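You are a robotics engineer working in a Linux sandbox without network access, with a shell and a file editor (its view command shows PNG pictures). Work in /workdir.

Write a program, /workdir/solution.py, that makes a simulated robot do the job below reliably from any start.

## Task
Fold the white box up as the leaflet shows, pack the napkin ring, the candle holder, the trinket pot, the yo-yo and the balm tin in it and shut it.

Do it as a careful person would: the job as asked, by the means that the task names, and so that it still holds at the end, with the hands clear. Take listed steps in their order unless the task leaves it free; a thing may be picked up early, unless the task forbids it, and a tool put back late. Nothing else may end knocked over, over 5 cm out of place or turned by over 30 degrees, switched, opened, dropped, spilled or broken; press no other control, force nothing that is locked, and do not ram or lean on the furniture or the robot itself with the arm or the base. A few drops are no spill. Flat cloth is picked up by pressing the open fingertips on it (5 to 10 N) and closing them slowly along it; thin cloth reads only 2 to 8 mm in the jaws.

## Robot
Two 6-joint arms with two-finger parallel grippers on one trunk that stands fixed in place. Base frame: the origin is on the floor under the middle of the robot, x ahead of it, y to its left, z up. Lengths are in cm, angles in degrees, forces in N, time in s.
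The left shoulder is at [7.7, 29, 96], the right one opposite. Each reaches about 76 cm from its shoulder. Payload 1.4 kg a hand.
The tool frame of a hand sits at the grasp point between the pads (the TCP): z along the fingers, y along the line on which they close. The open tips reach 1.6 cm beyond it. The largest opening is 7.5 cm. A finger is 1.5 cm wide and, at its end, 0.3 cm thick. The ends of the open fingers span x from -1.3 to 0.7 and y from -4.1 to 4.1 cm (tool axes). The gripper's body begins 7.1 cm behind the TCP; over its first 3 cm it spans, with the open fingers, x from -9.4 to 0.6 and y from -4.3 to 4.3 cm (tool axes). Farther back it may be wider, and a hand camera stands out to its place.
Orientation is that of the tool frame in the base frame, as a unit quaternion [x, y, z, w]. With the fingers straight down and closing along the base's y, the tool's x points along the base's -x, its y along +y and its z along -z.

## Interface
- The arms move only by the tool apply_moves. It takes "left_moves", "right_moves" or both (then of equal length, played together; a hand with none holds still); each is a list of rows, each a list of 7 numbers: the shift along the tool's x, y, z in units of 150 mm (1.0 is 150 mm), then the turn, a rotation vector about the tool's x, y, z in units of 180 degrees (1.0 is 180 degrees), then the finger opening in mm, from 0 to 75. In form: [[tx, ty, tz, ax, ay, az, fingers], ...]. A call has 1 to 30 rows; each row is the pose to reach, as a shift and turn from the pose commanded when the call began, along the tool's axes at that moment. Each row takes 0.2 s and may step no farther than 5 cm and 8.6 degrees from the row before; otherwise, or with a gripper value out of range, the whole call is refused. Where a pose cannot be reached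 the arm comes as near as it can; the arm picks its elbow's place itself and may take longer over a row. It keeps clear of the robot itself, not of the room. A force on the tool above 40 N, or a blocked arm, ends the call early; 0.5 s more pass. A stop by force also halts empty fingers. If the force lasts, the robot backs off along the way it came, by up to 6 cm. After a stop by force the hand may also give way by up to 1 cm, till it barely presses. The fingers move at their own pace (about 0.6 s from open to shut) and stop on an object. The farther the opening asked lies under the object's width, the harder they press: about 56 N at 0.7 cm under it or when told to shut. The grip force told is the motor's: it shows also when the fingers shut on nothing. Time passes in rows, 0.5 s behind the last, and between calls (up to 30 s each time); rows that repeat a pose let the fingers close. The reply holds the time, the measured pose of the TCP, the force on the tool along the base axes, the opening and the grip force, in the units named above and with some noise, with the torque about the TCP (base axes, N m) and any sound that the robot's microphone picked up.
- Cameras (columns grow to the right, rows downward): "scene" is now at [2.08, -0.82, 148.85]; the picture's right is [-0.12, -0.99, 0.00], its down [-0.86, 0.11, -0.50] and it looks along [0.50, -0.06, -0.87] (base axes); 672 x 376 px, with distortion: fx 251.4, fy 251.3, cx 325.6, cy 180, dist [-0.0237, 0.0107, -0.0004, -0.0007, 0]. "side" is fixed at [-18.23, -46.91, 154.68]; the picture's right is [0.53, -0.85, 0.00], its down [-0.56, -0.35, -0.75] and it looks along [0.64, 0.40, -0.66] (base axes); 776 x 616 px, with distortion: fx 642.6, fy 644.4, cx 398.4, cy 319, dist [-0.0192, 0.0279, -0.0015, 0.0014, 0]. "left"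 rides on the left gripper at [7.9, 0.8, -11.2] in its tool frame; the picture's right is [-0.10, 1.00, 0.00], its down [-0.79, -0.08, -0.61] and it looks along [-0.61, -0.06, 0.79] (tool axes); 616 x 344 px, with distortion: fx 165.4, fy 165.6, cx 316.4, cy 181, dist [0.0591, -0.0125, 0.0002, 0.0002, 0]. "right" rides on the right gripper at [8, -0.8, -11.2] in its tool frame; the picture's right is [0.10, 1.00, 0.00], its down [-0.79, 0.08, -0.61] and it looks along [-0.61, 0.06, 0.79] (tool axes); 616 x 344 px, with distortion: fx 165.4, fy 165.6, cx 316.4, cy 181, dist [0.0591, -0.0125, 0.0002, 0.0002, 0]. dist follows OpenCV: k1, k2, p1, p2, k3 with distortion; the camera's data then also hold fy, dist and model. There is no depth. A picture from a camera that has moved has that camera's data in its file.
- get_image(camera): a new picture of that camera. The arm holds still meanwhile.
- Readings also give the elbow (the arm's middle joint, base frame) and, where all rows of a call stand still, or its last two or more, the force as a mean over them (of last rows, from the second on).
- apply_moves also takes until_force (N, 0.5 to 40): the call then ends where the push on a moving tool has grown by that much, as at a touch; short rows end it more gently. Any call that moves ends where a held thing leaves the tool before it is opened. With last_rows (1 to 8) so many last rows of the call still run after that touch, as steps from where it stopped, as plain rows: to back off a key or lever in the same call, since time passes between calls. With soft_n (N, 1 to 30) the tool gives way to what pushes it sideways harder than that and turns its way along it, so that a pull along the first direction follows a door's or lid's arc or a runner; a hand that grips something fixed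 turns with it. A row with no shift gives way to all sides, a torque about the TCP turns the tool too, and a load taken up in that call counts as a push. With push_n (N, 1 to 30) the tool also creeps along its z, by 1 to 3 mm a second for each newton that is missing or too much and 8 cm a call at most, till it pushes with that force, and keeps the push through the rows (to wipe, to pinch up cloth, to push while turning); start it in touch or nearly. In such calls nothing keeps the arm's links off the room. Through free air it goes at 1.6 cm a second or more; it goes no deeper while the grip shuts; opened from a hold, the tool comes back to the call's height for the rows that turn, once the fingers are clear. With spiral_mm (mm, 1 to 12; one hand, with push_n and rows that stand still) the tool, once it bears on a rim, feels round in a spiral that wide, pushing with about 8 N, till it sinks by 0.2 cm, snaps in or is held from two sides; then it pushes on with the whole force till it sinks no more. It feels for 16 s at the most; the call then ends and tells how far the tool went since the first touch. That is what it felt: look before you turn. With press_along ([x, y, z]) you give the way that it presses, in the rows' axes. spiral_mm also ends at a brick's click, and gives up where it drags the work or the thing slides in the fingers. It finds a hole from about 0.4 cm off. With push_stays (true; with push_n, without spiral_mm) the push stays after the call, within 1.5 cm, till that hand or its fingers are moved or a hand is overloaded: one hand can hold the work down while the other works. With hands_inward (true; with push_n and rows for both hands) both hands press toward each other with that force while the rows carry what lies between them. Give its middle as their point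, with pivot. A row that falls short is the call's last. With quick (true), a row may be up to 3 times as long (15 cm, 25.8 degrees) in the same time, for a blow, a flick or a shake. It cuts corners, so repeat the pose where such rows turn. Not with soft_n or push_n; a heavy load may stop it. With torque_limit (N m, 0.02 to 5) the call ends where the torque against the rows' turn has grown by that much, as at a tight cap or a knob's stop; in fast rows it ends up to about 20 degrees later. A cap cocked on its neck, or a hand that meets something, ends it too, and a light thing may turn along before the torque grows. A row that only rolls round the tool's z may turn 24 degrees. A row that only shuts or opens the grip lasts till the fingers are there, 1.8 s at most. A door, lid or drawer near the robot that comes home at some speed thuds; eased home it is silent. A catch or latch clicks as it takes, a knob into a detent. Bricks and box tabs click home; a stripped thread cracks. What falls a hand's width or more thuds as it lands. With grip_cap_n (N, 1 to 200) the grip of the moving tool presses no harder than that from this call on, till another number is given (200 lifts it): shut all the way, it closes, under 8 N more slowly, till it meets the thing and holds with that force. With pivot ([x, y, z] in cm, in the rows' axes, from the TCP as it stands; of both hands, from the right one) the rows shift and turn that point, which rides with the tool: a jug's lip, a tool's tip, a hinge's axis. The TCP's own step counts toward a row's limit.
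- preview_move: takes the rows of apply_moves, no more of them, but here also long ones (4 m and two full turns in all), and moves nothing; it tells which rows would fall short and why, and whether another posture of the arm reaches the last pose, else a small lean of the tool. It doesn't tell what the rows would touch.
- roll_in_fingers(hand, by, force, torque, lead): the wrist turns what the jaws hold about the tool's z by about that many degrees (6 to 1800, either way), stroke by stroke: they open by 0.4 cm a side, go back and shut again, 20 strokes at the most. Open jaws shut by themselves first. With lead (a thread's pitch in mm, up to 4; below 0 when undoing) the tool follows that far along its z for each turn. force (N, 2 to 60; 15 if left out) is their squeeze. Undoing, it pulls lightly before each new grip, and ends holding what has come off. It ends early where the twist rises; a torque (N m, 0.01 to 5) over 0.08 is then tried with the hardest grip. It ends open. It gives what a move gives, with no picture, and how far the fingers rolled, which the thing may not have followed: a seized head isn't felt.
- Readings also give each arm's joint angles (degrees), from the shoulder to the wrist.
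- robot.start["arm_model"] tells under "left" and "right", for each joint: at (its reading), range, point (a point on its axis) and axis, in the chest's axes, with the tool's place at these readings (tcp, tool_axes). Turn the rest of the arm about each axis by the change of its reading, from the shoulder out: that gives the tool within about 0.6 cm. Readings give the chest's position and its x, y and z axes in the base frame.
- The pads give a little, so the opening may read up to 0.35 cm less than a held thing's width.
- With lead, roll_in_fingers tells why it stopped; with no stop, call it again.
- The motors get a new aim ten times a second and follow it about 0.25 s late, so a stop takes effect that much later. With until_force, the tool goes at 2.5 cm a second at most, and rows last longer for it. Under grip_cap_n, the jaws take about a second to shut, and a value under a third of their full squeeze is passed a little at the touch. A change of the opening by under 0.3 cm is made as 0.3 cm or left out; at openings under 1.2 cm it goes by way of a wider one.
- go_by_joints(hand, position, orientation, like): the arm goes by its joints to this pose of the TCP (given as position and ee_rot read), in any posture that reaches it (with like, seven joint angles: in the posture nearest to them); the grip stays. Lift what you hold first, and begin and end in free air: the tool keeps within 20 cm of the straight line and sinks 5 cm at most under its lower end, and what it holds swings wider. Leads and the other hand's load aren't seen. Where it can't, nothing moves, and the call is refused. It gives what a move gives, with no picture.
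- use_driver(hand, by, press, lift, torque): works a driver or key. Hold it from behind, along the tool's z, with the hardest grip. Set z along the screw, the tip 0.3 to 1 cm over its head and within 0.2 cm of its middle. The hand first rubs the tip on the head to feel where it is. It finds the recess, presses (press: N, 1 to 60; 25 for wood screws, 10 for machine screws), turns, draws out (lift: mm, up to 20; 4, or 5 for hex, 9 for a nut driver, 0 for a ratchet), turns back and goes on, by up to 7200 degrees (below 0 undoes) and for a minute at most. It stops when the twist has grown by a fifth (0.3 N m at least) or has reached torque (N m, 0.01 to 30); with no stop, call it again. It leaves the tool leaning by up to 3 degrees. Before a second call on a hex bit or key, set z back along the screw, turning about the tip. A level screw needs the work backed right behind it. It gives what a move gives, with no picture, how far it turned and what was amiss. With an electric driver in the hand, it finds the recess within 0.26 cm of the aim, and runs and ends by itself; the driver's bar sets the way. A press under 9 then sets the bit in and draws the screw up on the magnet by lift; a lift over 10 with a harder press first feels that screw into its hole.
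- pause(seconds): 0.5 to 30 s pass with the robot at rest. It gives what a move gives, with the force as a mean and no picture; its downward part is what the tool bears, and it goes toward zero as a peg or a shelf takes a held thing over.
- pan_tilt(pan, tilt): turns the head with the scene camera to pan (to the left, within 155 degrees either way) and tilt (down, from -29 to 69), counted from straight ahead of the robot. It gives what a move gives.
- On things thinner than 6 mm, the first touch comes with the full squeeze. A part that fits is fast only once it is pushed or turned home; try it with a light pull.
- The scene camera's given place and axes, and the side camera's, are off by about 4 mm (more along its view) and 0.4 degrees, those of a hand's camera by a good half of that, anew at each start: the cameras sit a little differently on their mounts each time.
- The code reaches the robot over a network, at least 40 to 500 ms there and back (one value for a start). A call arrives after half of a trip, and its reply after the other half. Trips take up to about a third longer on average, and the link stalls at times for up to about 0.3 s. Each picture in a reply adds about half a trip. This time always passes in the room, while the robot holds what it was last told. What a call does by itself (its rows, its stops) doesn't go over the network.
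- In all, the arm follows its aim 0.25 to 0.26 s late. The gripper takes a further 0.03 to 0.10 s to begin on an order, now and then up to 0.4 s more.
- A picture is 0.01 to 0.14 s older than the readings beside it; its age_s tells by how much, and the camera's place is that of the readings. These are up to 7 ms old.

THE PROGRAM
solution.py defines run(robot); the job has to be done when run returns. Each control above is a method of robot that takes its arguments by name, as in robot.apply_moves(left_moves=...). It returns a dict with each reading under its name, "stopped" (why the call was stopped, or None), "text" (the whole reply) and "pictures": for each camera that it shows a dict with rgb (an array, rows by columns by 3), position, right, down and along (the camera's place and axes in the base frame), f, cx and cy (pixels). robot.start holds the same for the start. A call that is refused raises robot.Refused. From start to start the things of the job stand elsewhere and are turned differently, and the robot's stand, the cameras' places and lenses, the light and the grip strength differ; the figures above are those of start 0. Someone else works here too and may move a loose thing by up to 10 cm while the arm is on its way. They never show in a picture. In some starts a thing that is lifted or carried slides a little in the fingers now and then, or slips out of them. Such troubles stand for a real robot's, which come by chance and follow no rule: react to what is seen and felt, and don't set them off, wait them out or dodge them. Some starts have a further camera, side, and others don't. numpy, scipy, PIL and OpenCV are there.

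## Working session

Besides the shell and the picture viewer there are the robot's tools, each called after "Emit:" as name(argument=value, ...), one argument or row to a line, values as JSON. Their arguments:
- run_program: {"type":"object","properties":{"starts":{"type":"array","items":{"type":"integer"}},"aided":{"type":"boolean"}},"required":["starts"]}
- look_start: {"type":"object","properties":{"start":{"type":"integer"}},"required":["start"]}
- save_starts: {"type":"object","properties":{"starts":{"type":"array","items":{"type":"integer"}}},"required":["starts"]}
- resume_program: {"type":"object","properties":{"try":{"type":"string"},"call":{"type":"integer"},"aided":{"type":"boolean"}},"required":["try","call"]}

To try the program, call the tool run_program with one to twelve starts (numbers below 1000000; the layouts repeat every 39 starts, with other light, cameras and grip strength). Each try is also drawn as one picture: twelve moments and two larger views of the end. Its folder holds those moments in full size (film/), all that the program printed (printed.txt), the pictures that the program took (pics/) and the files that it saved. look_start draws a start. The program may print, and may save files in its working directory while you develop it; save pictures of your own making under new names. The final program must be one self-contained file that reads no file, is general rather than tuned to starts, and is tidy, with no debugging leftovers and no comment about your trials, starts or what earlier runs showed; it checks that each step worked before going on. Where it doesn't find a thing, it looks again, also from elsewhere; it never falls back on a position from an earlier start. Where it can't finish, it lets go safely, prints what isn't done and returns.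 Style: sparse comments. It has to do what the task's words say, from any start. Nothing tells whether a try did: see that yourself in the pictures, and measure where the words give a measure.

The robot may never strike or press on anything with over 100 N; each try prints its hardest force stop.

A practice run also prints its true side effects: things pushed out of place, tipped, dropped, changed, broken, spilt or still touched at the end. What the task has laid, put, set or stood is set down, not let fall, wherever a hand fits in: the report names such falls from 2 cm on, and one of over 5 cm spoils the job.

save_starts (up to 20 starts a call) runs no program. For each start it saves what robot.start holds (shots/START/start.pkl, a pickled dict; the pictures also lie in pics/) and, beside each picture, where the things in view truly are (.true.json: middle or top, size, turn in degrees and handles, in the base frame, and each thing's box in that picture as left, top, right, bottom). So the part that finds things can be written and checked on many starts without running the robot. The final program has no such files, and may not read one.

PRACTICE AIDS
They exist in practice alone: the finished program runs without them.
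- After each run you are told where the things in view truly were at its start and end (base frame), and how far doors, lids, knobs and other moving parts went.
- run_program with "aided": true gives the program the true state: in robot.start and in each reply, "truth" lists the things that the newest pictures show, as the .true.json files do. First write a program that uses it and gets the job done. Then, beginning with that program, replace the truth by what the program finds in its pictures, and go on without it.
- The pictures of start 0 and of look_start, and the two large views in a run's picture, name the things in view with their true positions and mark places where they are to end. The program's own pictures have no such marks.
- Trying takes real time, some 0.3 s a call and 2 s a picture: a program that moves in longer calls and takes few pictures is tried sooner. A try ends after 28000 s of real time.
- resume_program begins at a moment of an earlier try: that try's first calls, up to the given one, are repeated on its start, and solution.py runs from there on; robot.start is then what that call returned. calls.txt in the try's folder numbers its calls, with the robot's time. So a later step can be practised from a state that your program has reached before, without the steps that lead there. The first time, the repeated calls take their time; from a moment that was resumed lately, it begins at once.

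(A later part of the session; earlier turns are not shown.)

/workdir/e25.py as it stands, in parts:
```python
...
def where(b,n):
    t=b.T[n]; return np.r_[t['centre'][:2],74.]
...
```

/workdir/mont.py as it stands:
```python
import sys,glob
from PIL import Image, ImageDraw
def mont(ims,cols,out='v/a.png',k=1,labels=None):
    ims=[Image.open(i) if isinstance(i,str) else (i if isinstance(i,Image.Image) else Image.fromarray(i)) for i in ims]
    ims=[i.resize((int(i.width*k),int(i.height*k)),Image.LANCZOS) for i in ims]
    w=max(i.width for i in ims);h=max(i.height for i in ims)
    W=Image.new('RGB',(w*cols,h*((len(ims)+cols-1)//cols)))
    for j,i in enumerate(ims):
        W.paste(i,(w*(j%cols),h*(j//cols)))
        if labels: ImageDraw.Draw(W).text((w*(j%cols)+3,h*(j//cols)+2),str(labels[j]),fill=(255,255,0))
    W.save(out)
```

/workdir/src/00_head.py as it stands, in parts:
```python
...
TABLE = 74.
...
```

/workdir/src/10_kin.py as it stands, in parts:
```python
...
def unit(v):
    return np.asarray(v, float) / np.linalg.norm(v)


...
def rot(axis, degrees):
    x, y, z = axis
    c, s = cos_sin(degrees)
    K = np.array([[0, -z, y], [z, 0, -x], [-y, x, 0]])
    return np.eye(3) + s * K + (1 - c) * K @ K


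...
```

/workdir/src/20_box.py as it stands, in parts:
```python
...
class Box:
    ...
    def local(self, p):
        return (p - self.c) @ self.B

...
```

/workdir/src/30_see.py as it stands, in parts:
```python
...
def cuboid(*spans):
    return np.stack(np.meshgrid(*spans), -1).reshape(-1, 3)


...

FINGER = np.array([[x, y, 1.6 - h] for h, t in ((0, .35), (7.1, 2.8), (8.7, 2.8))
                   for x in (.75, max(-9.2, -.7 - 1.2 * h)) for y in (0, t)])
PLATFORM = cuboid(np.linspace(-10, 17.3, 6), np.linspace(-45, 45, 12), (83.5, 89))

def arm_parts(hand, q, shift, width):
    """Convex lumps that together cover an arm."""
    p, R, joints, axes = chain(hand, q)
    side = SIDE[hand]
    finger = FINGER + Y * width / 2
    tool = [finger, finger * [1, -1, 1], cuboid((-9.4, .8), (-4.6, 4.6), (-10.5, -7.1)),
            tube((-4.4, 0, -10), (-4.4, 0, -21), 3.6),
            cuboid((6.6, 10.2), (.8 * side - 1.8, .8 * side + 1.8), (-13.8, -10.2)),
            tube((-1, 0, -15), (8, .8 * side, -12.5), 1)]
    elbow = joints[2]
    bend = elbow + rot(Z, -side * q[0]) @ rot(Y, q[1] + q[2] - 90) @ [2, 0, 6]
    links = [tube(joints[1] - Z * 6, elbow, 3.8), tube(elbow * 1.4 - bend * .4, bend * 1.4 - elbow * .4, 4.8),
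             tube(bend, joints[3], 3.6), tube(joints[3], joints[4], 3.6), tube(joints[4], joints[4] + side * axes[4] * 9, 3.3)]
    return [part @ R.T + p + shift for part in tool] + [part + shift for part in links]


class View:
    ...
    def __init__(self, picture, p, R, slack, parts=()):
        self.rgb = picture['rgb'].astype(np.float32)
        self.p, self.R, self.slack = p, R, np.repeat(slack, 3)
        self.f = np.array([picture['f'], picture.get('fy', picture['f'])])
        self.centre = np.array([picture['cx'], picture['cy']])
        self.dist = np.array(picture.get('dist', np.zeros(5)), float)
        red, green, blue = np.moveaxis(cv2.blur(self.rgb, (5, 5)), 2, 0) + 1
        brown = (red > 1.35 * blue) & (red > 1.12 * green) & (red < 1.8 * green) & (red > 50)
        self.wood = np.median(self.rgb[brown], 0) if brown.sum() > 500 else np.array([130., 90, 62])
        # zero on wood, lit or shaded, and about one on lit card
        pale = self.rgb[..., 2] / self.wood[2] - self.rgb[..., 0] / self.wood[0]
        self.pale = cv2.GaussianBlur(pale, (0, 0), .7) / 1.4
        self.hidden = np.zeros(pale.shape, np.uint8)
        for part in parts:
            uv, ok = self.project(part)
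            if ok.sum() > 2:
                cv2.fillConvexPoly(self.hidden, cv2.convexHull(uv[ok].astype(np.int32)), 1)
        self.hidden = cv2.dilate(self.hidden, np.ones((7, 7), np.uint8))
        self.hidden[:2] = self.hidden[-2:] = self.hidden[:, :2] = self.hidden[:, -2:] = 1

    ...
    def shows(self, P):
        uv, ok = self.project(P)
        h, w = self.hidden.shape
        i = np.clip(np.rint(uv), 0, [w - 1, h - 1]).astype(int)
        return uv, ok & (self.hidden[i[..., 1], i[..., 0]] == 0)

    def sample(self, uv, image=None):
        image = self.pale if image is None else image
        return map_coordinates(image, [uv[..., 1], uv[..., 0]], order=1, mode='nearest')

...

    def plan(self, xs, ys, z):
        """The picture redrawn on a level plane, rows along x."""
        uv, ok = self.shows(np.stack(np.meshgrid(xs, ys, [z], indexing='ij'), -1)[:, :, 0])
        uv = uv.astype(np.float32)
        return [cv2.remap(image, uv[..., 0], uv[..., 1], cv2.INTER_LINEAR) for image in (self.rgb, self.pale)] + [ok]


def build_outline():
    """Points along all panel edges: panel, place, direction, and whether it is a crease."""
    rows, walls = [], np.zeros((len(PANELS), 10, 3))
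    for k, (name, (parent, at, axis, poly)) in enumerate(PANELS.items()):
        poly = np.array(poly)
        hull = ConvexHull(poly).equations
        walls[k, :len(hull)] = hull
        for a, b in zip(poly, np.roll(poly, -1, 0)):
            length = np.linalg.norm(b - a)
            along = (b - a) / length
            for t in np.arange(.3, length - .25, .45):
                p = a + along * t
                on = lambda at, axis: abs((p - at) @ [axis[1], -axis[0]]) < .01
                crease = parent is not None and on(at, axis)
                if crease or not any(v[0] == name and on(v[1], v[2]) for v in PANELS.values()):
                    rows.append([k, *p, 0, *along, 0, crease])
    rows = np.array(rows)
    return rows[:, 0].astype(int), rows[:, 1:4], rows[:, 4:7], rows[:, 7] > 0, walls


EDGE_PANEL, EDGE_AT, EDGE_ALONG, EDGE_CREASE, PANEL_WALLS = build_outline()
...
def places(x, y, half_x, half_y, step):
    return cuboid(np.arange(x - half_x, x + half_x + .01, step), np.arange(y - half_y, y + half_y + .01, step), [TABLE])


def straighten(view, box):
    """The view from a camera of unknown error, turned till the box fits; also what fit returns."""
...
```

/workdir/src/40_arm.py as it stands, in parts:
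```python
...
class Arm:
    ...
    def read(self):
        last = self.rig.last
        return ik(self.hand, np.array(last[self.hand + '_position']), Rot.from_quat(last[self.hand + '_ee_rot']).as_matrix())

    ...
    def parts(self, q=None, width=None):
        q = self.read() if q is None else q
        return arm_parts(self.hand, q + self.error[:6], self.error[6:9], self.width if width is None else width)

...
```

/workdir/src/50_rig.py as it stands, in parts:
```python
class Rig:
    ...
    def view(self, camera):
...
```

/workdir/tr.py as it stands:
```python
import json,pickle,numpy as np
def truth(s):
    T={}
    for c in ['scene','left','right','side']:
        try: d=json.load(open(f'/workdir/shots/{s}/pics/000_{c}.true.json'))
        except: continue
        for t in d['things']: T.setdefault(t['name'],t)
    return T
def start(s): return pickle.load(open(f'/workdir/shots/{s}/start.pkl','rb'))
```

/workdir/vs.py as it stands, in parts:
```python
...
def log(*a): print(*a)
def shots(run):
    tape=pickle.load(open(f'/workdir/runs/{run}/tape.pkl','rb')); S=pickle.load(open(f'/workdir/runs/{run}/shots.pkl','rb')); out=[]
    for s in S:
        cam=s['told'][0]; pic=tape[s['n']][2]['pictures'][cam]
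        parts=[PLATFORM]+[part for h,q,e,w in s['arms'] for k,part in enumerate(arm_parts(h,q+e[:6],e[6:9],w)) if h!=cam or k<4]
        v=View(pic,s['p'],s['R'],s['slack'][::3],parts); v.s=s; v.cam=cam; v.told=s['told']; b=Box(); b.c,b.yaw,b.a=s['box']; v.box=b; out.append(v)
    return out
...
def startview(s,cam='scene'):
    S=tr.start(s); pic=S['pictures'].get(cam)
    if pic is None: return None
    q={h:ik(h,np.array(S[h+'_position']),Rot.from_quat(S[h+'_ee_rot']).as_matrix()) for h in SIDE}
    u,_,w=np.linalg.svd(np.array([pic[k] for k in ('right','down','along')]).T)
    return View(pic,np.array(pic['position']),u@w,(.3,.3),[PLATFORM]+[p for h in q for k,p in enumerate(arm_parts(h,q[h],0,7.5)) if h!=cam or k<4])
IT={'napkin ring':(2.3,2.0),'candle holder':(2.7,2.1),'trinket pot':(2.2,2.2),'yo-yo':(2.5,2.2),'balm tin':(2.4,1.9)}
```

```bash
cd /workdir && python3 - <<'EOF'
s=open('src/30_see.py').read()
s=s.replace("""        self.hidden = np.zeros(pale.shape, np.uint8)
""","""        red, green, blue = np.moveaxis(np.log((self.rgb + 4) / (self.wood + 4)), 2, 0)
        self.tint = cv2.GaussianBlur(np.dstack([red - green, blue - green, green]).astype(np.float32), (0, 0), .6)
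        self.hidden = np.zeros(pale.shape, np.uint8)
""")
old=s[s.index("    def plan(self, xs, ys, z):"):s.index("def build_outline")]
s=s.replace(old,'''    def likeness(self, P, tint, spread):
        """How near the picture is to a tint at these points, and which of them it shows."""
        uv, ok = self.shows(P)
        return self.sample(uv, np.exp(-np.sum(((self.tint - tint) / spread) ** 2, -1) / 2)), ok


''')
s=s.replace("""FINGER = np.array([[x, y, 1.6 - h] for h, t in ((0, .35), (7.1, 2.8), (8.7, 2.8))
                   for x in (.75, max(-9.2, -.7 - 1.2 * h)) for y in (0, t)])""","""FINGER = np.array([[x, y, 1.6 - h] for h in (0, .7, 1.4, 2.2, 3.2, 4.4, 5.7, 7.1, 8.7)
                   for x in np.linspace(.75, max(-9.2, -.7 - 1.2 * h), 2 + int(h)) for y in (0, min(2.8, .35 + .345 * h))])""")
s=s.replace("cuboid((-9.4, .8), (-4.6, 4.6), (-10.5, -7.1))","cuboid(np.linspace(-9.4, .8, 6), (-4.6, 0, 4.6), (-10.5, -7.1))")
open('src/30_see.py','w').write(s)
EOF
cat > src/35_room.py <<'EOF'
# name: radius, height, radius of the clearest rim, and rings of a tint (from, to, tint, spread)
THINGS = {
    'balm tin': (2.4, 1.9, 2.4, [(.8, 2., (-.06, -.62, .45), (.1, .22, .5))]),
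    'yo-yo': (2.5, 2.1, 2.45, [(.8, 2., (.72, .02, -.52), (.2, .12, .45))]),
    'candle holder': (2.7, 2.1, 1.85, [(.5, 1.4, (-.23, .21, .7), (.07, .07, .45)), (2.15, 2.5, (-.04, -.08, .25), (.08, .1, .45))]),
    'napkin ring': (2.3, 2., 2.3, [(1.7, 2.05, (-.17, .12, .6), (.07, .07, .4)), (.3, 1., (-.05, .03, -.3), (.15, .12, .4))]),
    'trinket pot': (2.2, 2.2, 2.2, [(.7, 1.7, (.05, .14, -.4), (.07, .07, .35))])}
LEAFLET_LEAN = .42


def circle(degrees):
    return np.stack([np.cos(np.radians(degrees)), np.sin(np.radians(degrees)), 0 * degrees], -1)


def spot(view, name, feet):
    """Which of these places a thing most likely stands on, and how well it matches."""
    _, height, rim, rings = THINGS[name]
    score = np.ones(len(feet))
    for low, high, tint, spread in rings:
        ring = (np.linspace(low, high, 3)[:, None, None] * circle(np.arange(0, 360, 30.))).reshape(-1, 3)
        like, ok = view.likeness(feet[:, None] + Z * height + ring, tint, spread)
        score = np.minimum(score, np.sum(like * ok, 1) / np.maximum(ok.sum(1), .7 * len(ring)))
    foot = feet[score.argmax()]
    # the far half of the top's rim is the only edge that the thing's own side does not blur
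    away = foot - view.p
    arc = circle(np.degrees(np.arctan2(away[1], away[0])) + np.arange(-100, 101, 8.))
    gap = max(.15, 1.1 * np.linalg.norm(away) / view.f[0])
    near = foot + cuboid(np.arange(-1.2, 1.21, .08), np.arange(-1.2, 1.21, .08), [0.])
    (inside, ok), (outside, ok_too) = (view.shows(near[:, None] + Z * height + arc * r) for r in (rim - gap, rim + gap))
    step = np.stack([view.sample(inside, plane) - view.sample(outside, plane) for plane in np.moveaxis(view.tint, 2, 0)], -1)
    way = unit(np.multiply(rings[0][2], [1, 1, .15]))
    edge = np.sum(np.sqrt(np.clip(step @ way, 0, .6)) * ok * ok_too, 1)
    return near[edge.argmax()] if (ok & ok_too).mean() > .6 else foot, score.max()


class Room:
    """Where there is bare table, and how far the leaflet lets a hand go."""

    def __init__(self, view, box):
        self.xs, self.ys = np.arange(10, 90, .5), np.arange(-55, 60, .5)
        grid = np.stack(np.meshgrid(self.xs, self.ys, [TABLE], indexing='ij'), -1)[:, :, 0]
        like, ok = view.likeness(grid, (0, 0, 0), (.1, .1, .9))
        flat = box.local(grid)[..., None, None, :2]
        blank = ((np.sum(flat * PANEL_WALLS[..., :2], -1) + PANEL_WALLS[..., 2]).max(-1) < 1).any(-1)
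        disc = cv2.getStructuringElement(cv2.MORPH_ELLIPSE, (19, 19))
        top = cv2.morphologyEx(((like > .4) & ok | blank).astype(np.uint8), cv2.MORPH_OPEN, np.ones((5, 5), np.uint8))
        top = cv2.morphologyEx(cv2.morphologyEx(top, cv2.MORPH_CLOSE, disc), cv2.MORPH_OPEN, disc)
        labels = cv2.connectedComponents(top)[1]
        top = labels == labels[self.cell(box.c)]
        self.inland = distance_transform_edt(top) / 2
        beyond = ~top & ok & (self.xs[:, None] > 42)
        self.far = np.where(top.any(0) & beyond.any(0), self.xs[beyond.argmax(0)], 90)
        self.far[:np.argmax(top.sum(0) > 60) + 8] = 90

    def cell(self, P):
        return tuple(np.clip(np.rint((P[..., k] - axis[0]) * 2).astype(int), 0, len(axis) - 1) for k, axis in enumerate((self.xs, self.ys)))

    def to_leaflet(self, P):
        aside = np.arange(-6, 7)
        ahead = self.far[self.cell(P[:, None] + aside[:, None] * Y)[1]] + (P[:, 2:] - TABLE) * LEAFLET_LEAN - P[:, :1]
        return np.maximum(.9 * ahead, abs(aside)).min()

    def gap(self, parts):
        """The least distance of an arm from leaflet, platform and table; the fingers may touch the table."""
        P = np.concatenate(parts[:8])
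        platform = np.linalg.norm(np.maximum(0, np.c_[P[:, 0] - 17.3, abs(P[:, 1]) - 45.5, abs(P[:, 2] - 86.5) - 3]), axis=1)
        return min(self.to_leaflet(P), platform.min() if False else platform[:sum(map(len, parts[:6]))].min(), np.concatenate(parts[2:6])[:, 2].min() - TABLE + 1)


EOF
cat > t2.py <<'EOF'
exec(open('vs.py').read())
import time
E={n:[] for n in IT}; t=time.time()
for s in range(39):
  T=tr.truth(s)
  for cam in ('scene',):
    v=startview(s,cam)
    for n,(r,h) in IT.items():
        if n not in T: continue
        c=np.r_[T[n]['centre'][:2],74]; A=places(46,-8,29,32,.6); vis=v.shows(c+Z*h+circle(np.arange(0,360,30.))*r)[1].mean()
        p,sc=spot(v,n,A); d=np.linalg.norm(A-c,axis=1); p2,sc2=spot(v,n,A[d>4])
        E[n].append((s,vis,sc,sc2,*(p-c)[:2],*p2[:2]))
print(time.time()-t)
for n in E:
    A=np.array(E[n]); g=A[A[:,1]>.9]; print(n,len(g),'score min/med',g[:,2].min().round(2),np.median(g[:,2]).round(2),'false max',np.sort(A[:,3])[-3:],A[np.argsort(A[:,3])[-2:]][:,[0,6,7]].ravel(),'err',g[:,4:6].mean(0),g[:,4:6].std(0),abs(g[:,4:6]).max(0))
EOF
python3 t2.py
```

```text
30.562280893325806
napkin ring 33 score min/med 0.53 0.67 false max [0.26 0.29 0.32] [ 38.    60.44 -14.84   7.    62.24  -4.76] err [-0.03  0.21] [0.52 0.44] [1.2  1.54]
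candle holder 29 score min/med 0.51 0.59 false max [0.44 0.46 0.47] [26.   62.   14.    8.   58.68  2.6 ] err [0.43 0.11] [0.5  0.49] [1.26 1.32]
trinket pot 32 score min/med 0.57 0.77 false max [0.23 0.25 0.34] [ 20.    44.   -24.4   18.    34.4  -18.16] err [-0.1   0.17] [0.42 0.49] [1.   1.58]
yo-yo 33 score min/med 0.62 0.88 false max [0.27 0.3  0.42] [ 38.    51.8   -7.68  18.    50.6  -17.8 ] err [0.01 0.15] [0.54 0.47] [1.2  1.74]
balm tin 28 score min/med 0.74 0.82 false max [0.24 0.25 0.31] [ 0.   64.56 -8.8  18.   52.96 -8.2 ] err [0.3  0.14] [0.64 0.48] [1.34 1.46]
```

```bash
cd /workdir && cat > t2.py <<'EOF'
exec(open('vs.py').read())
import time
ims=[]
for s in (10,15,27,29,12,9):
    V=shots(f'052_start{s}'); v=V[0]; b=V[1].box; t=time.time(); R=Room(v,b); print(time.time()-t)
    grid=np.stack(np.meshgrid(R.xs,R.ys,[74.],indexing='ij'),-1)[:,:,0]; uv,ok=v.shows(grid); uv=uv.astype(np.float32)
    im=cv2.remap(v.rgb,uv[...,0],uv[...,1],cv2.INTER_LINEAR); im[(R.inland>0)&(R.inland<=.5)]=(0,255,0); im[(R.inland>4)&(R.inland<=4.5)]=(0,155,255)
    for j,f in enumerate(R.far): im[min(159,int((f-10)*2)),j]=(255,0,0)
    ims.append(im[::-1,::-1].clip(0,255).astype(np.uint8))
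mont(ims,3,k=2.2)
EOF
python3 t2.py
```

```text
0.23785138130187988
0.22627854347229004
0.16109442710876465
0.15454864501953125
0.21176815032958984
0.16019749641418457
```

View /workdir/v/a.png

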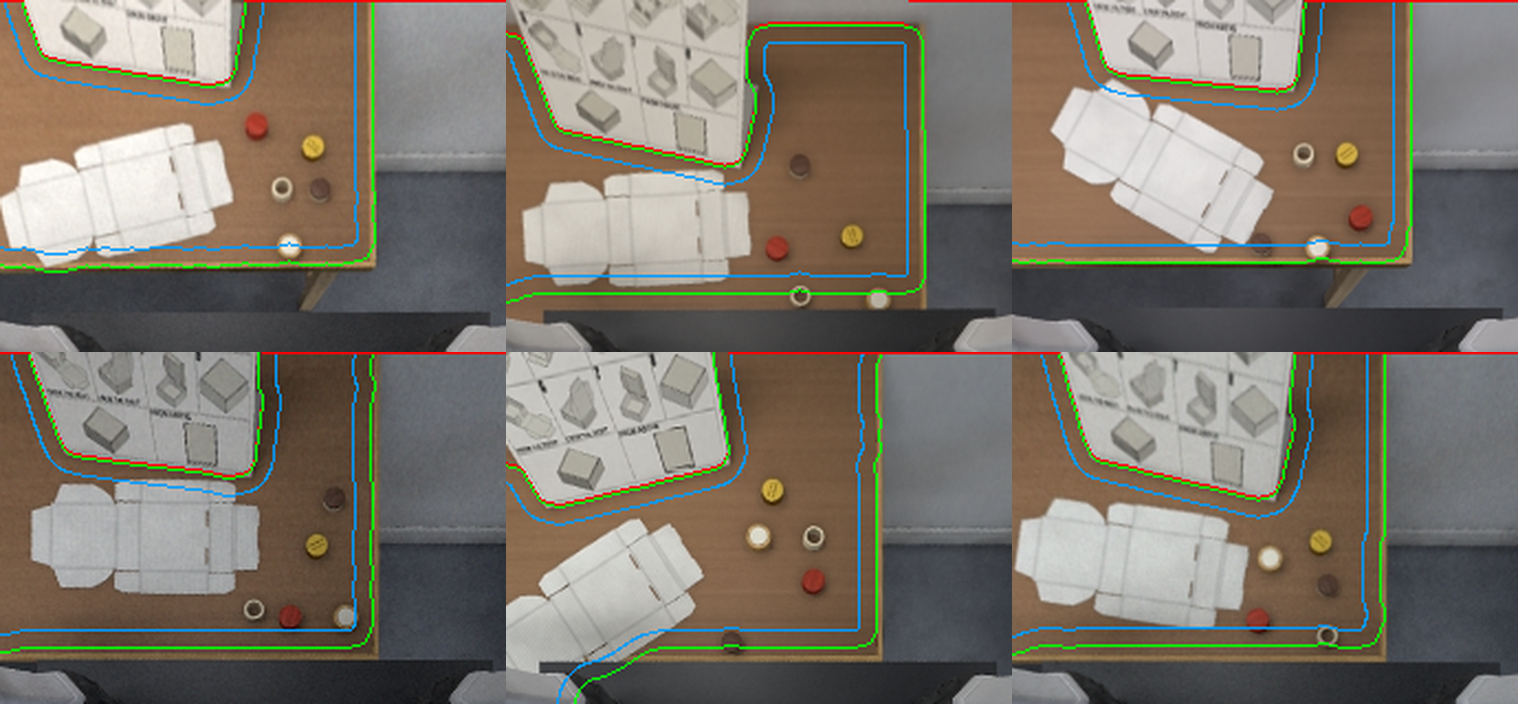

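```bash
cd /workdir && sed -i 's/PLATFORM = cuboid(np.linspace(-10, 17.3, 6), np.linspace(-45, 45, 12), (83.5, 89))/PLATFORM = cuboid(np.linspace(-10, 15.3, 6), np.linspace(-42, 42, 12), (83.5, 89))/' src/30_see.py && cat > t2.py <<'EOF'
exec(open('vs.py').read())
out={}
for s in range(39):
    V=[v for v in (startview(s,c) for c in ('scene','side','left','right')) if v is not None]; T=tr.truth(s); b=Box(); b.c[:2]=T['white box']['centre'][:2]; b.yaw=T['white box']['yaw']
    V=[v for v in V if v.p[2]>120]
    best=(-9,)
    C=places(66,22,18,22,.5)
    for yaw in np.arange(-24,25,1.5):
        B=rot(Z,yaw); W=20.6; up=np.array([.42,0,1])
        P=np.array([[0,y,0] for y in np.linspace(-W+1,W-1,14)]+[[0,sg*W,0]+up*h for sg in(-1,1) for h in (1,3,5,7,9,11)])
        N=np.array([[-1,0,0]]*14+[[0,sg,0] for sg in (-1,1) for h in range(6)])*.7
        sc=0
        for v in V:
            (a,ok),(c,_)=v.shows(C[:,None]+(P-N)@B.T),v.shows(C[:,None]+(P+N)@B.T); soft=np.clip(v.pale/.3,0,1)
            sc=sc+((v.sample(a,soft)-v.sample(c,soft)-.1)*ok).sum(1)
        if sc.max()>best[0]: best=(sc.max(),*C[sc.argmax()][:2],yaw)
    # table edges
    v=V[0]; like=lambda P:(lambda l,ok:(l>.3)*ok)(*v.likeness(P,(0,0,0),(.1,.12,.9)))
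    ys=np.arange(-50,-10,.5); r=like(np.stack(np.meshgrid(np.arange(60,78.),ys,[74.],indexing='ij'),-1)[:,:,0]).mean(0); right=ys[np.argmax(r>.6)]
    v=V[-1]; xs=np.arange(10,34,.5); r=like(np.stack(np.meshgrid(xs,np.arange(-18,10.),[74.],indexing='ij'),-1)[:,:,0]).mean(1); front=xs[np.argmax(r>.4)]
    out[s]=dict(leaf=best[1:],right=right,front=front,box=(*b.c[:2],b.yaw),items={n:T[n]['centre'][:2] for n in IT if n in T})
    x,y,yaw=best[1:]; print(s,len(V),f'{best[0]:.0f}',np.array(best[1:]),'x@18',round(x-(18-y)*np.tan(np.radians(yaw)),1),'front',front,'right',right,'box',np.array(out[s]['box']),len(out[s]['items']))
pickle.dump(out,open('layouts.pkl','wb'))
EOF
python3 t2.py
```

```text
0 2 26 [72.5 13.5 -7.5] x@18 73.1 front 27.5 right -25.0 box [ 45.8  22.2 -25. ] 5
1 2 20 [60.5  9.   6. ] x@18 59.6 front 19.5 right -31.5 box [35.  13.1 16. ] 5
2 2 26 [57.5 23.  12. ] x@18 58.6 front 23.5 right -25.5 box [36.1 27.3 12. ] 5
3 2 27 [59.5  8.  -4.5] x@18 60.3 front 19.0 right -36.0 box [33.3 14.7 20. ] 5
4 2 23 [ 67.   21.  -13.5] x@18 66.3 front 24.0 right -20.5 box [44.5 25.3 37. ] 5
5 2 23 [69.5 27.5 15. ] x@18 72.0 front 10.0 right -26.0 box [ 45.5  24.2 -16. ] 5
6 2 16 [68.5 15.  18. ] x@18 67.5 front 29.0 right -29.5 box [47.4  9.2  6. ] 5
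7 2 19 [71.  24.5  4.5] x@18 71.5 front 10.0 right -10.5 box [41.5 28.   7. ] 5
8 2 27 [73.   8.5 10.5] x@18 71.2 front 29.0 right -35.0 box [50.2 13.8  1. ] 5
9 2 25 [ 60.   20.  -13.5] x@18 59.5 front 20.0 right -50.0 box [40.1 24.6 -8. ] 5
10 2 20 [73.  26.5 -9. ] x@18 71.7 front 29.5 right -25.0 box [46.2 25.7 13. ] 5
11 2 20 [67.5 22.  -3. ] x@18 67.3 front 24.0 right -19.0 box [ 39.6  16.5 -30. ] 5
12 2 19 [58.5 29.  13.5] x@18 61.1 front 19.0 right -25.5 box [33.8 33.7 33. ] 5
13 2 23 [63.  31.  13.5] x@18 66.1 front 24.5 right -50.0 box [38.9 32.3 13. ] 5
14 2 22 [66.5 37.5 -9. ] x@18 63.4 front 29.0 right -26.0 box [50.3 19.4  8. ] 5
15 2 20 [ 55.5  26.5 -12. ] x@18 53.7 front 15.0 right -17.0 box [37.4 23.1  3. ] 5
16 2 24 [60.  18.  -1.5] x@18 60.0 front 19.5 right -21.5 box [38.7 12.3 34. ] 5
17 2 26 [70.5  8.   0. ] x@18 70.5 front 29.5 right -16.5 box [ 50.7  19.2 -11. ] 5
18 2 17 [71.  26.  -7.5] x@18 69.9 front 29.5 right -28.5 box [43.2 14.3  0. ] 5
19 2 26 [ 72.5  12.5 -12. ] x@18 73.7 front 28.0 right -15.5 box [49.7 16.1  8. ] 5
20 2 22 [74.5  5.  -7.5] x@18 76.2 front 29.0 right -14.5 box [51.7  9.2 19. ] 5
21 2 18 [ 59.5  32.  -10.5] x@18 56.9 front 19.0 right -16.0 box [36.3 14.7 39. ] 5
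22 2 26 [63.5  7.   7.5] x@18 62.1 front 19.0 right -15.5 box [43.5 17.8 34. ] 5
23 2 21 [71.5 20.  12. ] x@18 71.9 front 27.0 right -12.0 box [ 43.7  20.6 -16. ] 5
24 2 19 [67.  41.   1.5] x@18 67.6 front 28.0 right -50.0 box [48.  15.1  3. ] 5
25 2 24 [63.5 15.5 -4.5] x@18 63.7 front 19.5 right -21.5 box [40.9 19.5 10. ] 5
26 2 21 [68.5 20.  -7.5] x@18 68.2 front 24.5 right -31.0 box [48.1 21.9 24. ] 5
27 2 22 [70.  16.  -4.5] x@18 70.2 front 28.5 right -14.0 box [ 48.1  20.1 -29. ] 5
28 2 25 [62.5 24.5 -3. ] x@18 62.2 front 23.0 right -11.5 box [40.3 21.9  8. ] 5
29 2 19 [63. 23. -6.] x@18 62.5 front 20.0 right -26.5 box [46.4 20.1 -1. ] 5
30 2 27 [71.  23.  -4.5] x@18 70.6 front 24.0 right -20.5 box [ 41.   31.3 -14. ] 5
31 2 17 [68.5 30.  10.5] x@18 70.7 front 29.5 right -19.5 box [42.3 12.4  7. ] 5
32 2 12 [56.5 38.  18. ] x@18 63.0 front 25.5 right -20.0 box [36.2 30.1  7. ] 5
33 2 19 [64.  29.  -1.5] x@18 63.7 front 24.5 right -25.5 box [47.7 28.8 16. ] 5
34 2 19 [67.5 27.5 -9. ] x@18 66.0 front 24.0 right -50.0 box [44.3 30.8 -1. ] 5
35 2 16 [ 63.5  33.  -12. ] x@18 60.3 front 24.5 right -14.0 box [ 41.3  25.8 -33. ] 5
36 2 22 [ 59.5  14.5 -16.5] x@18 60.5 front 25.0 right -11.5 box [39.5 23.9 10. ] 5
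37 2 18 [ 67.  19. -12.] x@18 66.8 front 24.5 right -23.0 box [47.1 13.8  4. ] 5
38 2 20 [64.  21.5 -1.5] x@18 63.9 front 24.0 right -29.5 box [ 35.4  17.9 -13. ] 5
```

```bash
cd /workdir
ls -d runs/03[5-9]* ; cat runs/038*/log.txt | sed -n '/== front/,$p' | cut -c1-200; for r in 036 037; do echo == $r; cat runs/$r*/log.txt | sed -n '/== seat/,$p' | cut -c1-170; done
```

```text
runs/035_start28
runs/036_start28
runs/037_start28
runs/038_start28
runs/039_start28
== front #115
  !! {} stopped in row 3 (right hand): the force on the tool passed its limit at 58 N (the readings are from after the stop); the commanded pose is now the measured one
(20, 35, 3.8, 30, 0) front 0.6 rim 12.0 inner 47.7 sideL 87.7 sideR 89.7 fearL 88.4 fearR 90.8 w 0.0 0.0 [-0.1, -5.5, -1.7] [ -2.3  -16.54   4.66] [-1.8, 1.4, 28.3]
(50, 45, 3.4, 32, 2) front 33.5 rim 14.3 inner 61.5 sideL 87.7 sideR 89.7 fearL 88.4 fearR 90.8 w 1.98 0.0 [-3.5, -5.4, 1.9] [ -1.74 -12.47   7.47] [-2.3, 1.0, 27.8]
(80, 50, 3.2, 35, 5) front 69.5 rim 11.6 inner 60.6 sideL 87.7 sideR 89.7 fearL 88.4 fearR 90.2 w 4.97 0.1 [-1.3, -1.6, 3.8] [-1.51 -8.64  7.37] [-2.3, 1.5, 27.0]
(90, 85, 3.4, 35, 6.2) front 90.5 rim 12.1 inner 66.5 sideL 87.7 sideR 89.7 fearL 90.1 fearR 90.2 w 6.18 0.5 [-2.6, -4.0, 4.0] [-1.38 -6.01  5.34] [-2.1, 1.1, 27.9]
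(90, 110, 3.6, 25, 5.2) front 90.5 rim 12.0 inner 91.1 sideL 87.7 sideR 89.7 fearL 90.0 fearR 90.2 w 5.06 0.5 [-0.3, -2.4, 2.9] [-1.09 -5.9   4.25] [-3.0, 2.8, 26.8]
(90, 135, 3.6, 12, 3.7) front 87.6 rim 7.5 inner 125.6 sideL 87.6 sideR 89.7 fearL 89.4 fearR 90.2 w 3.67 0.5 [-1.4, -2.9, 3.2] [-1.12 -6.4   3.16] [-1.0, 1.4, 27.6]
shut front 90.5 rim 14.8 inner 134.4 sideL 88.0 sideR 89.7 fearL 89.9 fearR 90.2 w 2.4 7.5 [0.4, -3.7, 0.2] [-1.15 -6.81  2.97] [-0.6, 1.7, 28.5]
hard front 90.7 rim 51.1 inner 125.4 sideL 88.9 sideR 89.7 fearL 90.0 fearR 90.0 w 0.9 39.7 [1.5, -4.7, -1.3] [-1.22 -7.44  2.97] [-2.0, 1.6, 28.3]
soft front 90.6 rim 56.4 inner 122.5 sideL 89.0 sideR 89.7 fearL 90.0 fearR 90.0 w 0.84 35.8 [0.1, -5.1, 2.5] [-1.25 -7.5   2.87] [-1.9, 2.2, 27.5]
== seat #126
on front 90.6 rim 57.5 inner 121.7 sideL 89.0 sideR 90.1 fearL 90.0 fearR 90.0 w 0.81 35.0 [-1.0, -4.0, 2.8] [-1.21 -7.58  2.88] [-0.5, -0.5, 3.0]
 275.2  left aim [ 6.55 -6.71  5.6 ] err [-0.08  0.15 -0.04] dq [ 0.03  0.17 -0.15  0.35  0.4   0.33] F [-0.5, -0.5, 3.0] w 0.0 38.8
8 front 90.6 rim 57.9 inner 121.4 sideL 89.0 sideR 90.1 fearL 90.0 fearR 90.0 w 0.81 35.5 [0.2, -3.5, 3.2] [-1.21 -7.57  2.88] [0.6, -1.4, 12.0]
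 277.0  left aim [ 6.55 -6.71  5.6 ] err [-0.15  0.14 -0.17] dq [0.08 0.18 0.19 0.01 0.4  0.38] F [0.6, -1.4, 12.0] w 0.0 38.1
16 front 90.5 rim 58.2 inner 121.1 sideL 89.0 sideR 90.1 fearL 90.0 fearR 90.0 w 0.84 35.6 [0.3, -2.3, 2.6] [-1.19 -7.56  2.87] [-0.1, -2.1, 18.4]
 278.8  left aim [ 6.55 -6.71  5.6 ] err [-0.18  0.2  -0.29] dq [-0.02  0.21  0.42 -0.22  0.29  0.45] F [-0.1, -2.1, 18.4] w 0.0 38.0
24 front 90.5 rim 58.6 inner 120.8 sideL 89.0 sideR 90.1 fearL 90.0 fearR 90.0 w 0.84 35.5 [-0.4, -3.0, 1.6] [-1.19 -7.56  2.87] [-1.3, -1.5, 24.0]
 280.6  left aim [ 6.55 -6.71  5.6 ] err [-0.3   0.23 -0.44] dq [-0.03  0.56  0.17  0.17  0.18  0.42] F [-1.3, -1.5, 24.0] w 0.0 38.5
g14 front 90.5 rim 70.1 inner 103.0 sideL 89.0 sideR 90.1 fearL 90.0 fearR 90.0 w 1.43 0.1 [-1.6, -1.5, 1.0] [-1.4  -7.33  2.74] [-1.4, -1.4, 24.1]
  !! {} stopped in row 7 (right hand): the held thing left the tool; the commanded pose is now the measured one
g10 front 90.3 rim 69.6 inner 110.5 sideL 88.9 sideR 90.0 fearL 89.8 fearR 89.8 w 0.86 51.9 [3.3, 2.4, -1.8] [-1.29 -7.59  2.74] [0.1, -3.0, 23.7]
g13 front 90.4 rim 69.0 inner 109.3 sideL 88.8 sideR 89.8 fearL 90.0 fearR 89.9 w 1.34 0.0 [2.4, 3.2, -1.6] [-1.48 -7.39  2.7 ] [-0.7, -1.5, 22.4]
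  !! {} stopped in row 4 (right hand): the held thing left the tool; the commanded pose is now the measured one
g9 front 90.0 rim 69.3 inner 110.7 sideL 88.7 sideR 89.7 fearL 89.6 fearR 89.6 w 0.86 50.1 [5.2, 6.3, -2.4] [-1.63 -7.56  2.57] [-0.5, -3.0, 23.6]
  !! {'heard': 'click, click'} None
g12 front 90.5 rim 82.6 inner 97.8 sideL 88.9 sideR 89.7 fearL 90.0 fearR 90.1 w 1.25 0.2 [2.1, 3.1, -1.8] [-1.71 -7.52  2.55] [-0.2, -2.1, 20.9]
g8 front 90.5 rim 82.7 inner 97.8 sideL 89.0 sideR 89.7 fearL 90.0 fearR 90.0 w 0.97 3.6 [2.2, 1.8, -0.4] [-1.71 -7.53  2.55] [-1.0, -2.6, 23.0]
off front 89.6 rim 82.6 inner 97.8 sideL 89.0 sideR 89.7 fearL 89.6 fearR 89.6 w 0.97 3.3 [1.0, 2.1, 0.5] [-1.72 -7.65  2.57] [4.2, -0.8, -0.3]
open front 89.5 rim 81.0 inner 98.1 sideL 89.0 sideR 89.7 fearL 89.6 fearR 89.6 w 3.45 0.1 [0.7, 0.0, -3.2] [-1.61 -7.46  2.92] [4.5, -0.8, -1.0]
== 036
== seat #124
on front 90.5 rim 20.1 inner 134.1 sideL 88.7 sideR 89.7 fearL 89.9 fearR 90.2 w 2.09 7.4 [0.7, -1.9, 0.4] [-1.29 -7.01  2.93] [-0.5, 1.3, 5.2]
8 front 90.5 rim 24.2 inner 133.2 sideL 88.9 sideR 89.7 fearL 89.9 fearR 90.0 w 1.94 8.1 [1.6, -0.2, 3.4] [-1.13 -7.14  2.91] [-4.5, 1.6, 10.7]
16 front 90.5 rim 29.7 inner 131.2 sideL 89.1 sideR 89.8 fearL 89.9 fearR 90.0 w 1.76 7.0 [1.2, 0.1, 2.4] [-1.13 -7.23  2.91] [0.1, 1.4, 16.5]
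24 front 90.5 rim 40.8 inner 127.0 sideL 89.4 sideR 89.9 fearL 89.9 fearR 90.0 w 1.41 6.9 [-1.3, -6.6, 1.4] [-1.15 -7.4   2.87] [-2.7, 3.8, 22.8]
32 front 90.2 rim 71.8 inner 108.3 sideL 89.3 sideR 90.0 fearL 89.8 fearR 89.8 w 0.88 31.1 [-1.5, -5.3, 0.4] [-1.14 -7.63  2.81] [-2.4, 2.6, 24.7]
cap8 front 90.2 rim 71.8 inner 108.3 sideL 89.3 sideR 90.0 fearL 89.8 fearR 89.8 w 0.88 31.1 [0.6, -4.6, 0.0] [-1.15 -7.61  2.82] [-1.7, 1.8, 24.7]
cap5 front 90.3 rim 71.8 inner 108.3 sideL 89.3 sideR 90.0 fearL 89.8 fearR 89.8 w 0.88 31.5 [-0.8, -4.4, 0.4] [-1.16 -7.6   2.82] [-1.7, 2.6, 25.5]
cap3 front 90.3 rim 71.8 inner 108.3 sideL 89.3 sideR 90.0 fearL 89.8 fearR 89.8 w 0.88 31.5 [-0.3, -3.5, 0.7] [-1.16 -7.6   2.82] [-2.0, 1.9, 23.9]
40 front 90.3 rim 71.9 inner 108.3 sideL 89.3 sideR 90.0 fearL 89.8 fearR 89.8 w 0.88 31.0 [0.0, -3.4, 2.0] [-1.16 -7.6   2.82] [-0.9, 1.8, 26.5]
off front 90.3 rim 71.3 inner 108.8 sideL 89.3 sideR 89.9 fearL 89.8 fearR 89.8 w 0.88 30.8 [-0.6, -2.9, 0.7] [-1.18 -7.57  2.84] [2.9, 0.4, -1.9]
open front 83.1 rim 44.3 inner 88.5 sideL 89.0 sideR 89.7 fearL 89.1 fearR 89.4 w 3.5 0.9 [0.1, 0.4, -2.3] [-1.21 -6.11  8.69] [0.9, -0.5, -2.1]
== 037
== seat #126
on front 90.6 rim 57.5 inner 121.7 sideL 89.0 sideR 90.1 fearL 90.0 fearR 90.0 w 0.81 35.0 [-1.0, -4.0, 2.8] [-1.21 -7.58  2.88] [-0.5, -0.5, 3.0]
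 275.2  left aim [ 6.55 -6.71  5.6 ] err [-0.08  0.15 -0.04] dq [ 0.03  0.17 -0.15  0.35  0.4   0.33] F [-0.5, -0.5, 3.0] w 0.0 38.8
8 front 90.6 rim 57.9 inner 121.4 sideL 89.0 sideR 90.1 fearL 90.0 fearR 90.0 w 0.81 35.5 [0.2, -3.5, 3.2] [-1.21 -7.57  2.88] [0.6, -1.4, 12.0]
 277.0  left aim [ 6.55 -6.71  5.6 ] err [-0.15  0.14 -0.17] dq [0.08 0.18 0.19 0.01 0.4  0.38] F [0.6, -1.4, 12.0] w 0.0 38.1
16 front 90.5 rim 58.2 inner 121.1 sideL 89.0 sideR 90.1 fearL 90.0 fearR 90.0 w 0.84 35.6 [0.3, -2.3, 2.6] [-1.19 -7.56  2.87] [-0.1, -2.1, 18.4]
 278.8  left aim [ 6.55 -6.71  5.6 ] err [-0.18  0.2  -0.29] dq [-0.02  0.21  0.42 -0.22  0.29  0.45] F [-0.1, -2.1, 18.4] w 0.0 38.0
24 front 90.5 rim 58.6 inner 120.8 sideL 89.0 sideR 90.1 fearL 90.0 fearR 90.0 w 0.84 35.5 [-0.4, -3.0, 1.6] [-1.19 -7.56  2.87] [-1.3, -1.5, 24.0]
 280.6  left aim [ 6.55 -6.71  5.6 ] err [-0.3   0.23 -0.44] dq [-0.03  0.56  0.17  0.17  0.18  0.42] F [-1.3, -1.5, 24.0] w 0.0 38.5
32 front 90.5 rim 58.8 inner 120.6 sideL 89.0 sideR 90.1 fearL 90.0 fearR 90.0 w 0.84 35.1 [0.9, -1.1, 3.6] [-1.19 -7.55  2.87] [0.2, -2.1, 28.4]
 282.3  left aim [ 6.55 -6.71  5.6 ] err [-0.5   0.32 -0.71] dq [-0.    0.83  0.41  0.14  0.18  0.35] F [0.2, -2.1, 28.4] w 0.0 38.6
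off front 90.5 rim 59.0 inner 120.4 sideL 89.0 sideR 90.1 fearL 90.0 fearR 90.0 w 0.84 35.1 [-0.2, -2.8, 3.3] [-1.22 -7.64  2.88] [4.7, -1.4, 0.0]
open front 84.2 rim 39.1 inner 96.1 sideL 88.8 sideR 89.7 fearL 89.2 fearR 89.5 w 3.54 1.0 [0.6, 0.2, -3.1] [-1.18 -6.    8.39] [3.3, -1.6, -0.2]
```

```bash
cd /workdir && sed -n '/== up/,$p' runs/051*/log.txt | cut -c1-220 | sed -n '/== raise/,$p'
```

```text
== raise #111
pinched [38.8 -1.4] 0.0 0 bk 0.1 ld -0.0 fp 54.0 wL 92.6 wR 93.7 lidc [ 0.1 20.4  0.2] L [-0.09 29.31  1.95] [-3.2, -0.9, 1.1] R [-0.95  0.23  2.44] [-2.3, -2.0, 16.3]
0.26 13.6
lifted [38.9 -1.4] -1.0 0 bk 52.8 ld -0.0 fp 51.7 wL 92.6 wR 93.7 lidc [-0.36 20.4   0.2 ] L [-0.13 15.9  19.68] [-1.5, 5.5, -1.1] R [-0.99  0.25  2.46] [-1.7, -2.0, 14.9]
left it [38.9 -1.4] -1.0 0 bk 15.9 ld 1.7 fp 54.2 wL 92.6 wR 93.7 lidc [-0.13 19.1   5.8 ] L [ 0.35 25.2  17.11] [0.2, 0.5, -2.5] R [-0.95  0.28  2.47] [-1.3, -1.4, 14.8]
under [38.9 -1.4] -1.0 0 bk 15.9 ld 3.2 fp 54.0 wL 92.6 wR 93.7 lidc [-0.12 18.3   7.2 ] L [-0.14 21.19  8.62] [-0.6, 0.5, -1.5] R [-0.9   0.31  2.49] [-1.7, -1.9, 14.0]
b [38.9 -1.4] -1.0 0 bk 70.5 ld 8.8 fp 54.0 wL 92.5 wR 93.7 lidc [-0.09 11.   12.2 ] L [-0.26 10.96 10.33] [-0.7, 1.5, -1.8] R [-0.9   0.34  2.47] [-2.4, -1.9, 13.7]
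c [38.9 -1.4] -1.0 0 bk 90.5 ld 11.9 fp 54.0 wL 92.5 wR 93.7 lidc [-0.01  6.3  12.5 ] L [-0.39  7.25  9.18] [4.5, 3.6, -1.9] R [-0.88  0.35  2.47] [-0.2, -1.1, 14.1]
back [38.9 -1.4] -1.0 0 bk 57.7 ld 2.2 fp 54.0 wL 92.5 wR 93.7 lidc [-0.05 14.4  10.9 ] L [ 0.01 13.21  7.82] [-4.1, -1.0, 1.4] R [-0.87  0.35  2.48] [-1.0, -0.7, 13.8]
== unhold #126
== stop #128
stop [38.9 -1.4] -1.0 0 bk 57.6 ld 2.2 fp 53.8 wL 92.5 wR 93.7 lidc [-0.05 14.4  10.9 ] L [-0.05 13.22  7.86] [-2.7, -1.0, 1.9] R [-0.39 -8.25  4.41] [1.7, -0.9, -3.5]
== over #130
opened [38.9 -1.4] -1.0 0 bk 57.6 ld 2.1 fp 53.8 wL 92.5 wR 93.7 lidc [-0.15 14.4  10.9 ] L [-0.12 14.83  5.45] [-1.9, -1.0, 3.1] R [-0.37 -8.25  4.4 ] [1.5, -1.3, -3.5]
(85, 25, 60, 6.6) [38.9 -1.3] 0.0 0 bk 90.5 ld 16.0 fp 53.8 wL 92.5 wR 93.7 lidc [ 0.   5.7 12.4] L [-0.13  8.44  6.75] [2.0, 3.0, -1.4] R [-0.42 -8.22  4.46] [2.9, -2.7, -1.3]
(90, 42, 56, 6.6) [38.9 -1.3] 0.0 0 bk 90.5 ld 44.5 fp 53.8 wL 92.5 wR 93.7 lidc [ 0.   2.6 10.5] L [-0.42  6.73  5.82] [3.2, 3.4, -1.7] R [-0.43 -8.22  4.46] [2.2, -2.1, -0.9]
(90, 55, 47, 6.0) [39.  -1.4] -1.0 0 bk 90.5 ld 56.8 fp 53.7 wL 92.5 wR 93.7 lidc [-0.03  1.6   9.3 ] L [-0.46  6.21  5.75] [2.8, 1.8, -1.2] R [-0.39 -8.13  4.47] [1.5, -2.1, -1.3]
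straddle [39.  -1.4] -1.0 0 bk 90.5 ld 61.2 fp 53.7 wL 92.5 wR 93.7 lidc [0.08 1.3  8.8 ] L [-0.22  5.91  5.86] [0.5, 1.6, -0.9] R [-0.39 -8.14  4.46] [2.1, -2.9, -2.0]
== tuck #137
at flap [39.  -1.4] -1.0 0 bk 90.5 ld 61.0 fp 53.7 wL 92.5 wR 93.7 lidc [0.08 1.3  8.8 ] L [-0.21  6.    5.8 ] [-1.3, 1.3, 0.6] R [-0.49 -7.99 12.43] [-1.3, 0.1, -1.6]
e28 f54 [39.  -1.4] -1.0 0 bk 90.5 ld 61.0 fp 53.7 wL 92.5 wR 93.7 lidc [0.08 1.3  8.8 ] L [-0.18  6.05  5.77] [-2.2, 0.7, 2.1] R [-0.12 -7.53 11.48] [0.1, -2.3, 1.1]
e28 f75 [39.  -1.4] -1.0 0 bk 90.2 ld 62.6 fp 68.6 wL 92.5 wR 93.7 lidc [0.08 1.3  8.6 ] L [-0.21  5.91  5.76] [5.4, -0.4, -0.6] R [-0.2  -7.01 10.6 ] [-0.5, -2.1, 3.0]
e28 f95 [39.  -1.4] -1.0 0 bk 88.7 ld 64.0 fp 89.6 wL 92.5 wR 93.7 lidc [0.08 1.4  8.6 ] L [-0.2   5.95  5.81] [-2.8, 3.3, 0.2] R [-0.22 -6.25 10.11] [-0.8, -3.2, 3.7]
e28 f112 [39.  -1.4] -1.0 0 bk 89.5 ld 61.2 fp 110.7 wL 92.5 wR 93.7 lidc [0.07 1.5  8.9 ] L [-0.24  5.9   5.97] [2.1, 2.9, 1.6] R [-0.25 -5.57  9.58] [0.0, -3.6, 2.1]
e22 f110 [39. -2.] -1.0 0 bk 90.5 ld 59.8 fp 119.8 wL 92.5 wR 93.7 lidc [-0.02  1.4   8.9 ] L [-0.24  5.71  6.21] [-0.1, 3.0, -0.6] R [-0.26 -5.29  8.37] [-0.6, -1.0, 1.8]
e17 f107 [39.  -2.2] -1.0 0 bk 90.5 ld 63.9 fp 122.2 wL 92.5 wR 93.7 lidc [-0.02  1.2   8.5 ] L [-0.24  5.68  6.  ] [-3.9, 5.3, 2.0] R [-0.26 -5.23  7.25] [-1.4, -1.3, 3.0]
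e13 f104 [39.  -2.4] -1.0 0 bk 90.5 ld 67.4 fp 122.0 wL 92.5 wR 93.7 lidc [-0.02  1.    8.  ] L [-0.28  5.64  5.85] [-3.1, 3.8, 2.9] R [-0.37 -5.29  6.33] [-3.3, -0.9, 1.3]
e11 f101 [39.  -2.4] -1.0 0 bk 90.5 ld 69.3 fp 121.7 wL 92.5 wR 93.7 lidc [-0.02  0.9   7.8 ] L [-0.33  5.6   5.76] [-4.3, 5.4, 3.6] R [-0.36 -5.4   5.88] [-1.3, 0.0, 2.0]
let go [39. -2.] -1.0 0 bk 86.4 ld 80.6 fp 92.6 wL 92.5 wR 93.7 lidc [-0.02  1.    6.9 ] L [-0.24  5.99  5.14] [0.0, -0.2, 4.6] R [ 0.11 -7.76  6.59] [-0.4, 0.9, -2.2]
down [39. -2.] -1.0 0 bk 88.1 ld 94.4 fp 92.6 wL 92.0 wR 92.6 lidc [-0.01  0.6   4.9 ] L [-0.26  5.87  4.32] [-3.4, 2.7, 8.0] R [  0.19 -10.29  11.08] [0.6, 0.3, -2.9]
== press #151
pressed [39. -2.] -1.0 0 bk 88.1 ld 94.5 fp 85.3 wL 92.0 wR 92.6 lidc [-0.01  0.6   4.9 ] L [-0.26  5.87  4.32] [-1.1, 2.2, 7.9] R [ 0.01 -5.44  4.64] [-2.2, -0.2, 7.2]
L off [39. -2.] -1.0 0 bk 87.7 ld 94.9 fp 84.9 wL 92.0 wR 92.5 lidc [-0.01  0.7   4.9 ] L [ 0.13 16.01 13.67] [0.1, 0.1, -2.7] R [ 0.01 -5.41  4.65] [-2.2, -1.6, 7.7]
R off [39. -2.] -1.0 0 bk 87.7 ld 94.9 fp 84.9 wL 92.0 wR 92.5 lidc [-0.01  0.7   4.9 ] L [-0.14 16.01 13.78] [1.6, 0.0, -1.7] R [  0.55 -15.09  13.97] [1.5, 0.2, -1.2]
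3s [39. -2.] -1.0 0 bk 87.7 ld 94.9 fp 84.9 wL 92.0 wR 92.5 lidc [-0.01  0.7   4.9 ] L [-0.12 16.   13.82] [1.2, -0.5, -1.2] R [  0.42 -15.11  14.06] [-1.2, -0.7, -1.2]
13s [39. -2.] -1.0 0 bk 87.7 ld 94.9 fp 84.9 wL 92.0 wR 92.5 lidc [-0.01  0.7   4.9 ] L [-0.1  16.   13.86] [1.3, 0.0, -1.8] R [  0.46 -15.1   14.11] [-0.2, -0.1, -1.8]
```

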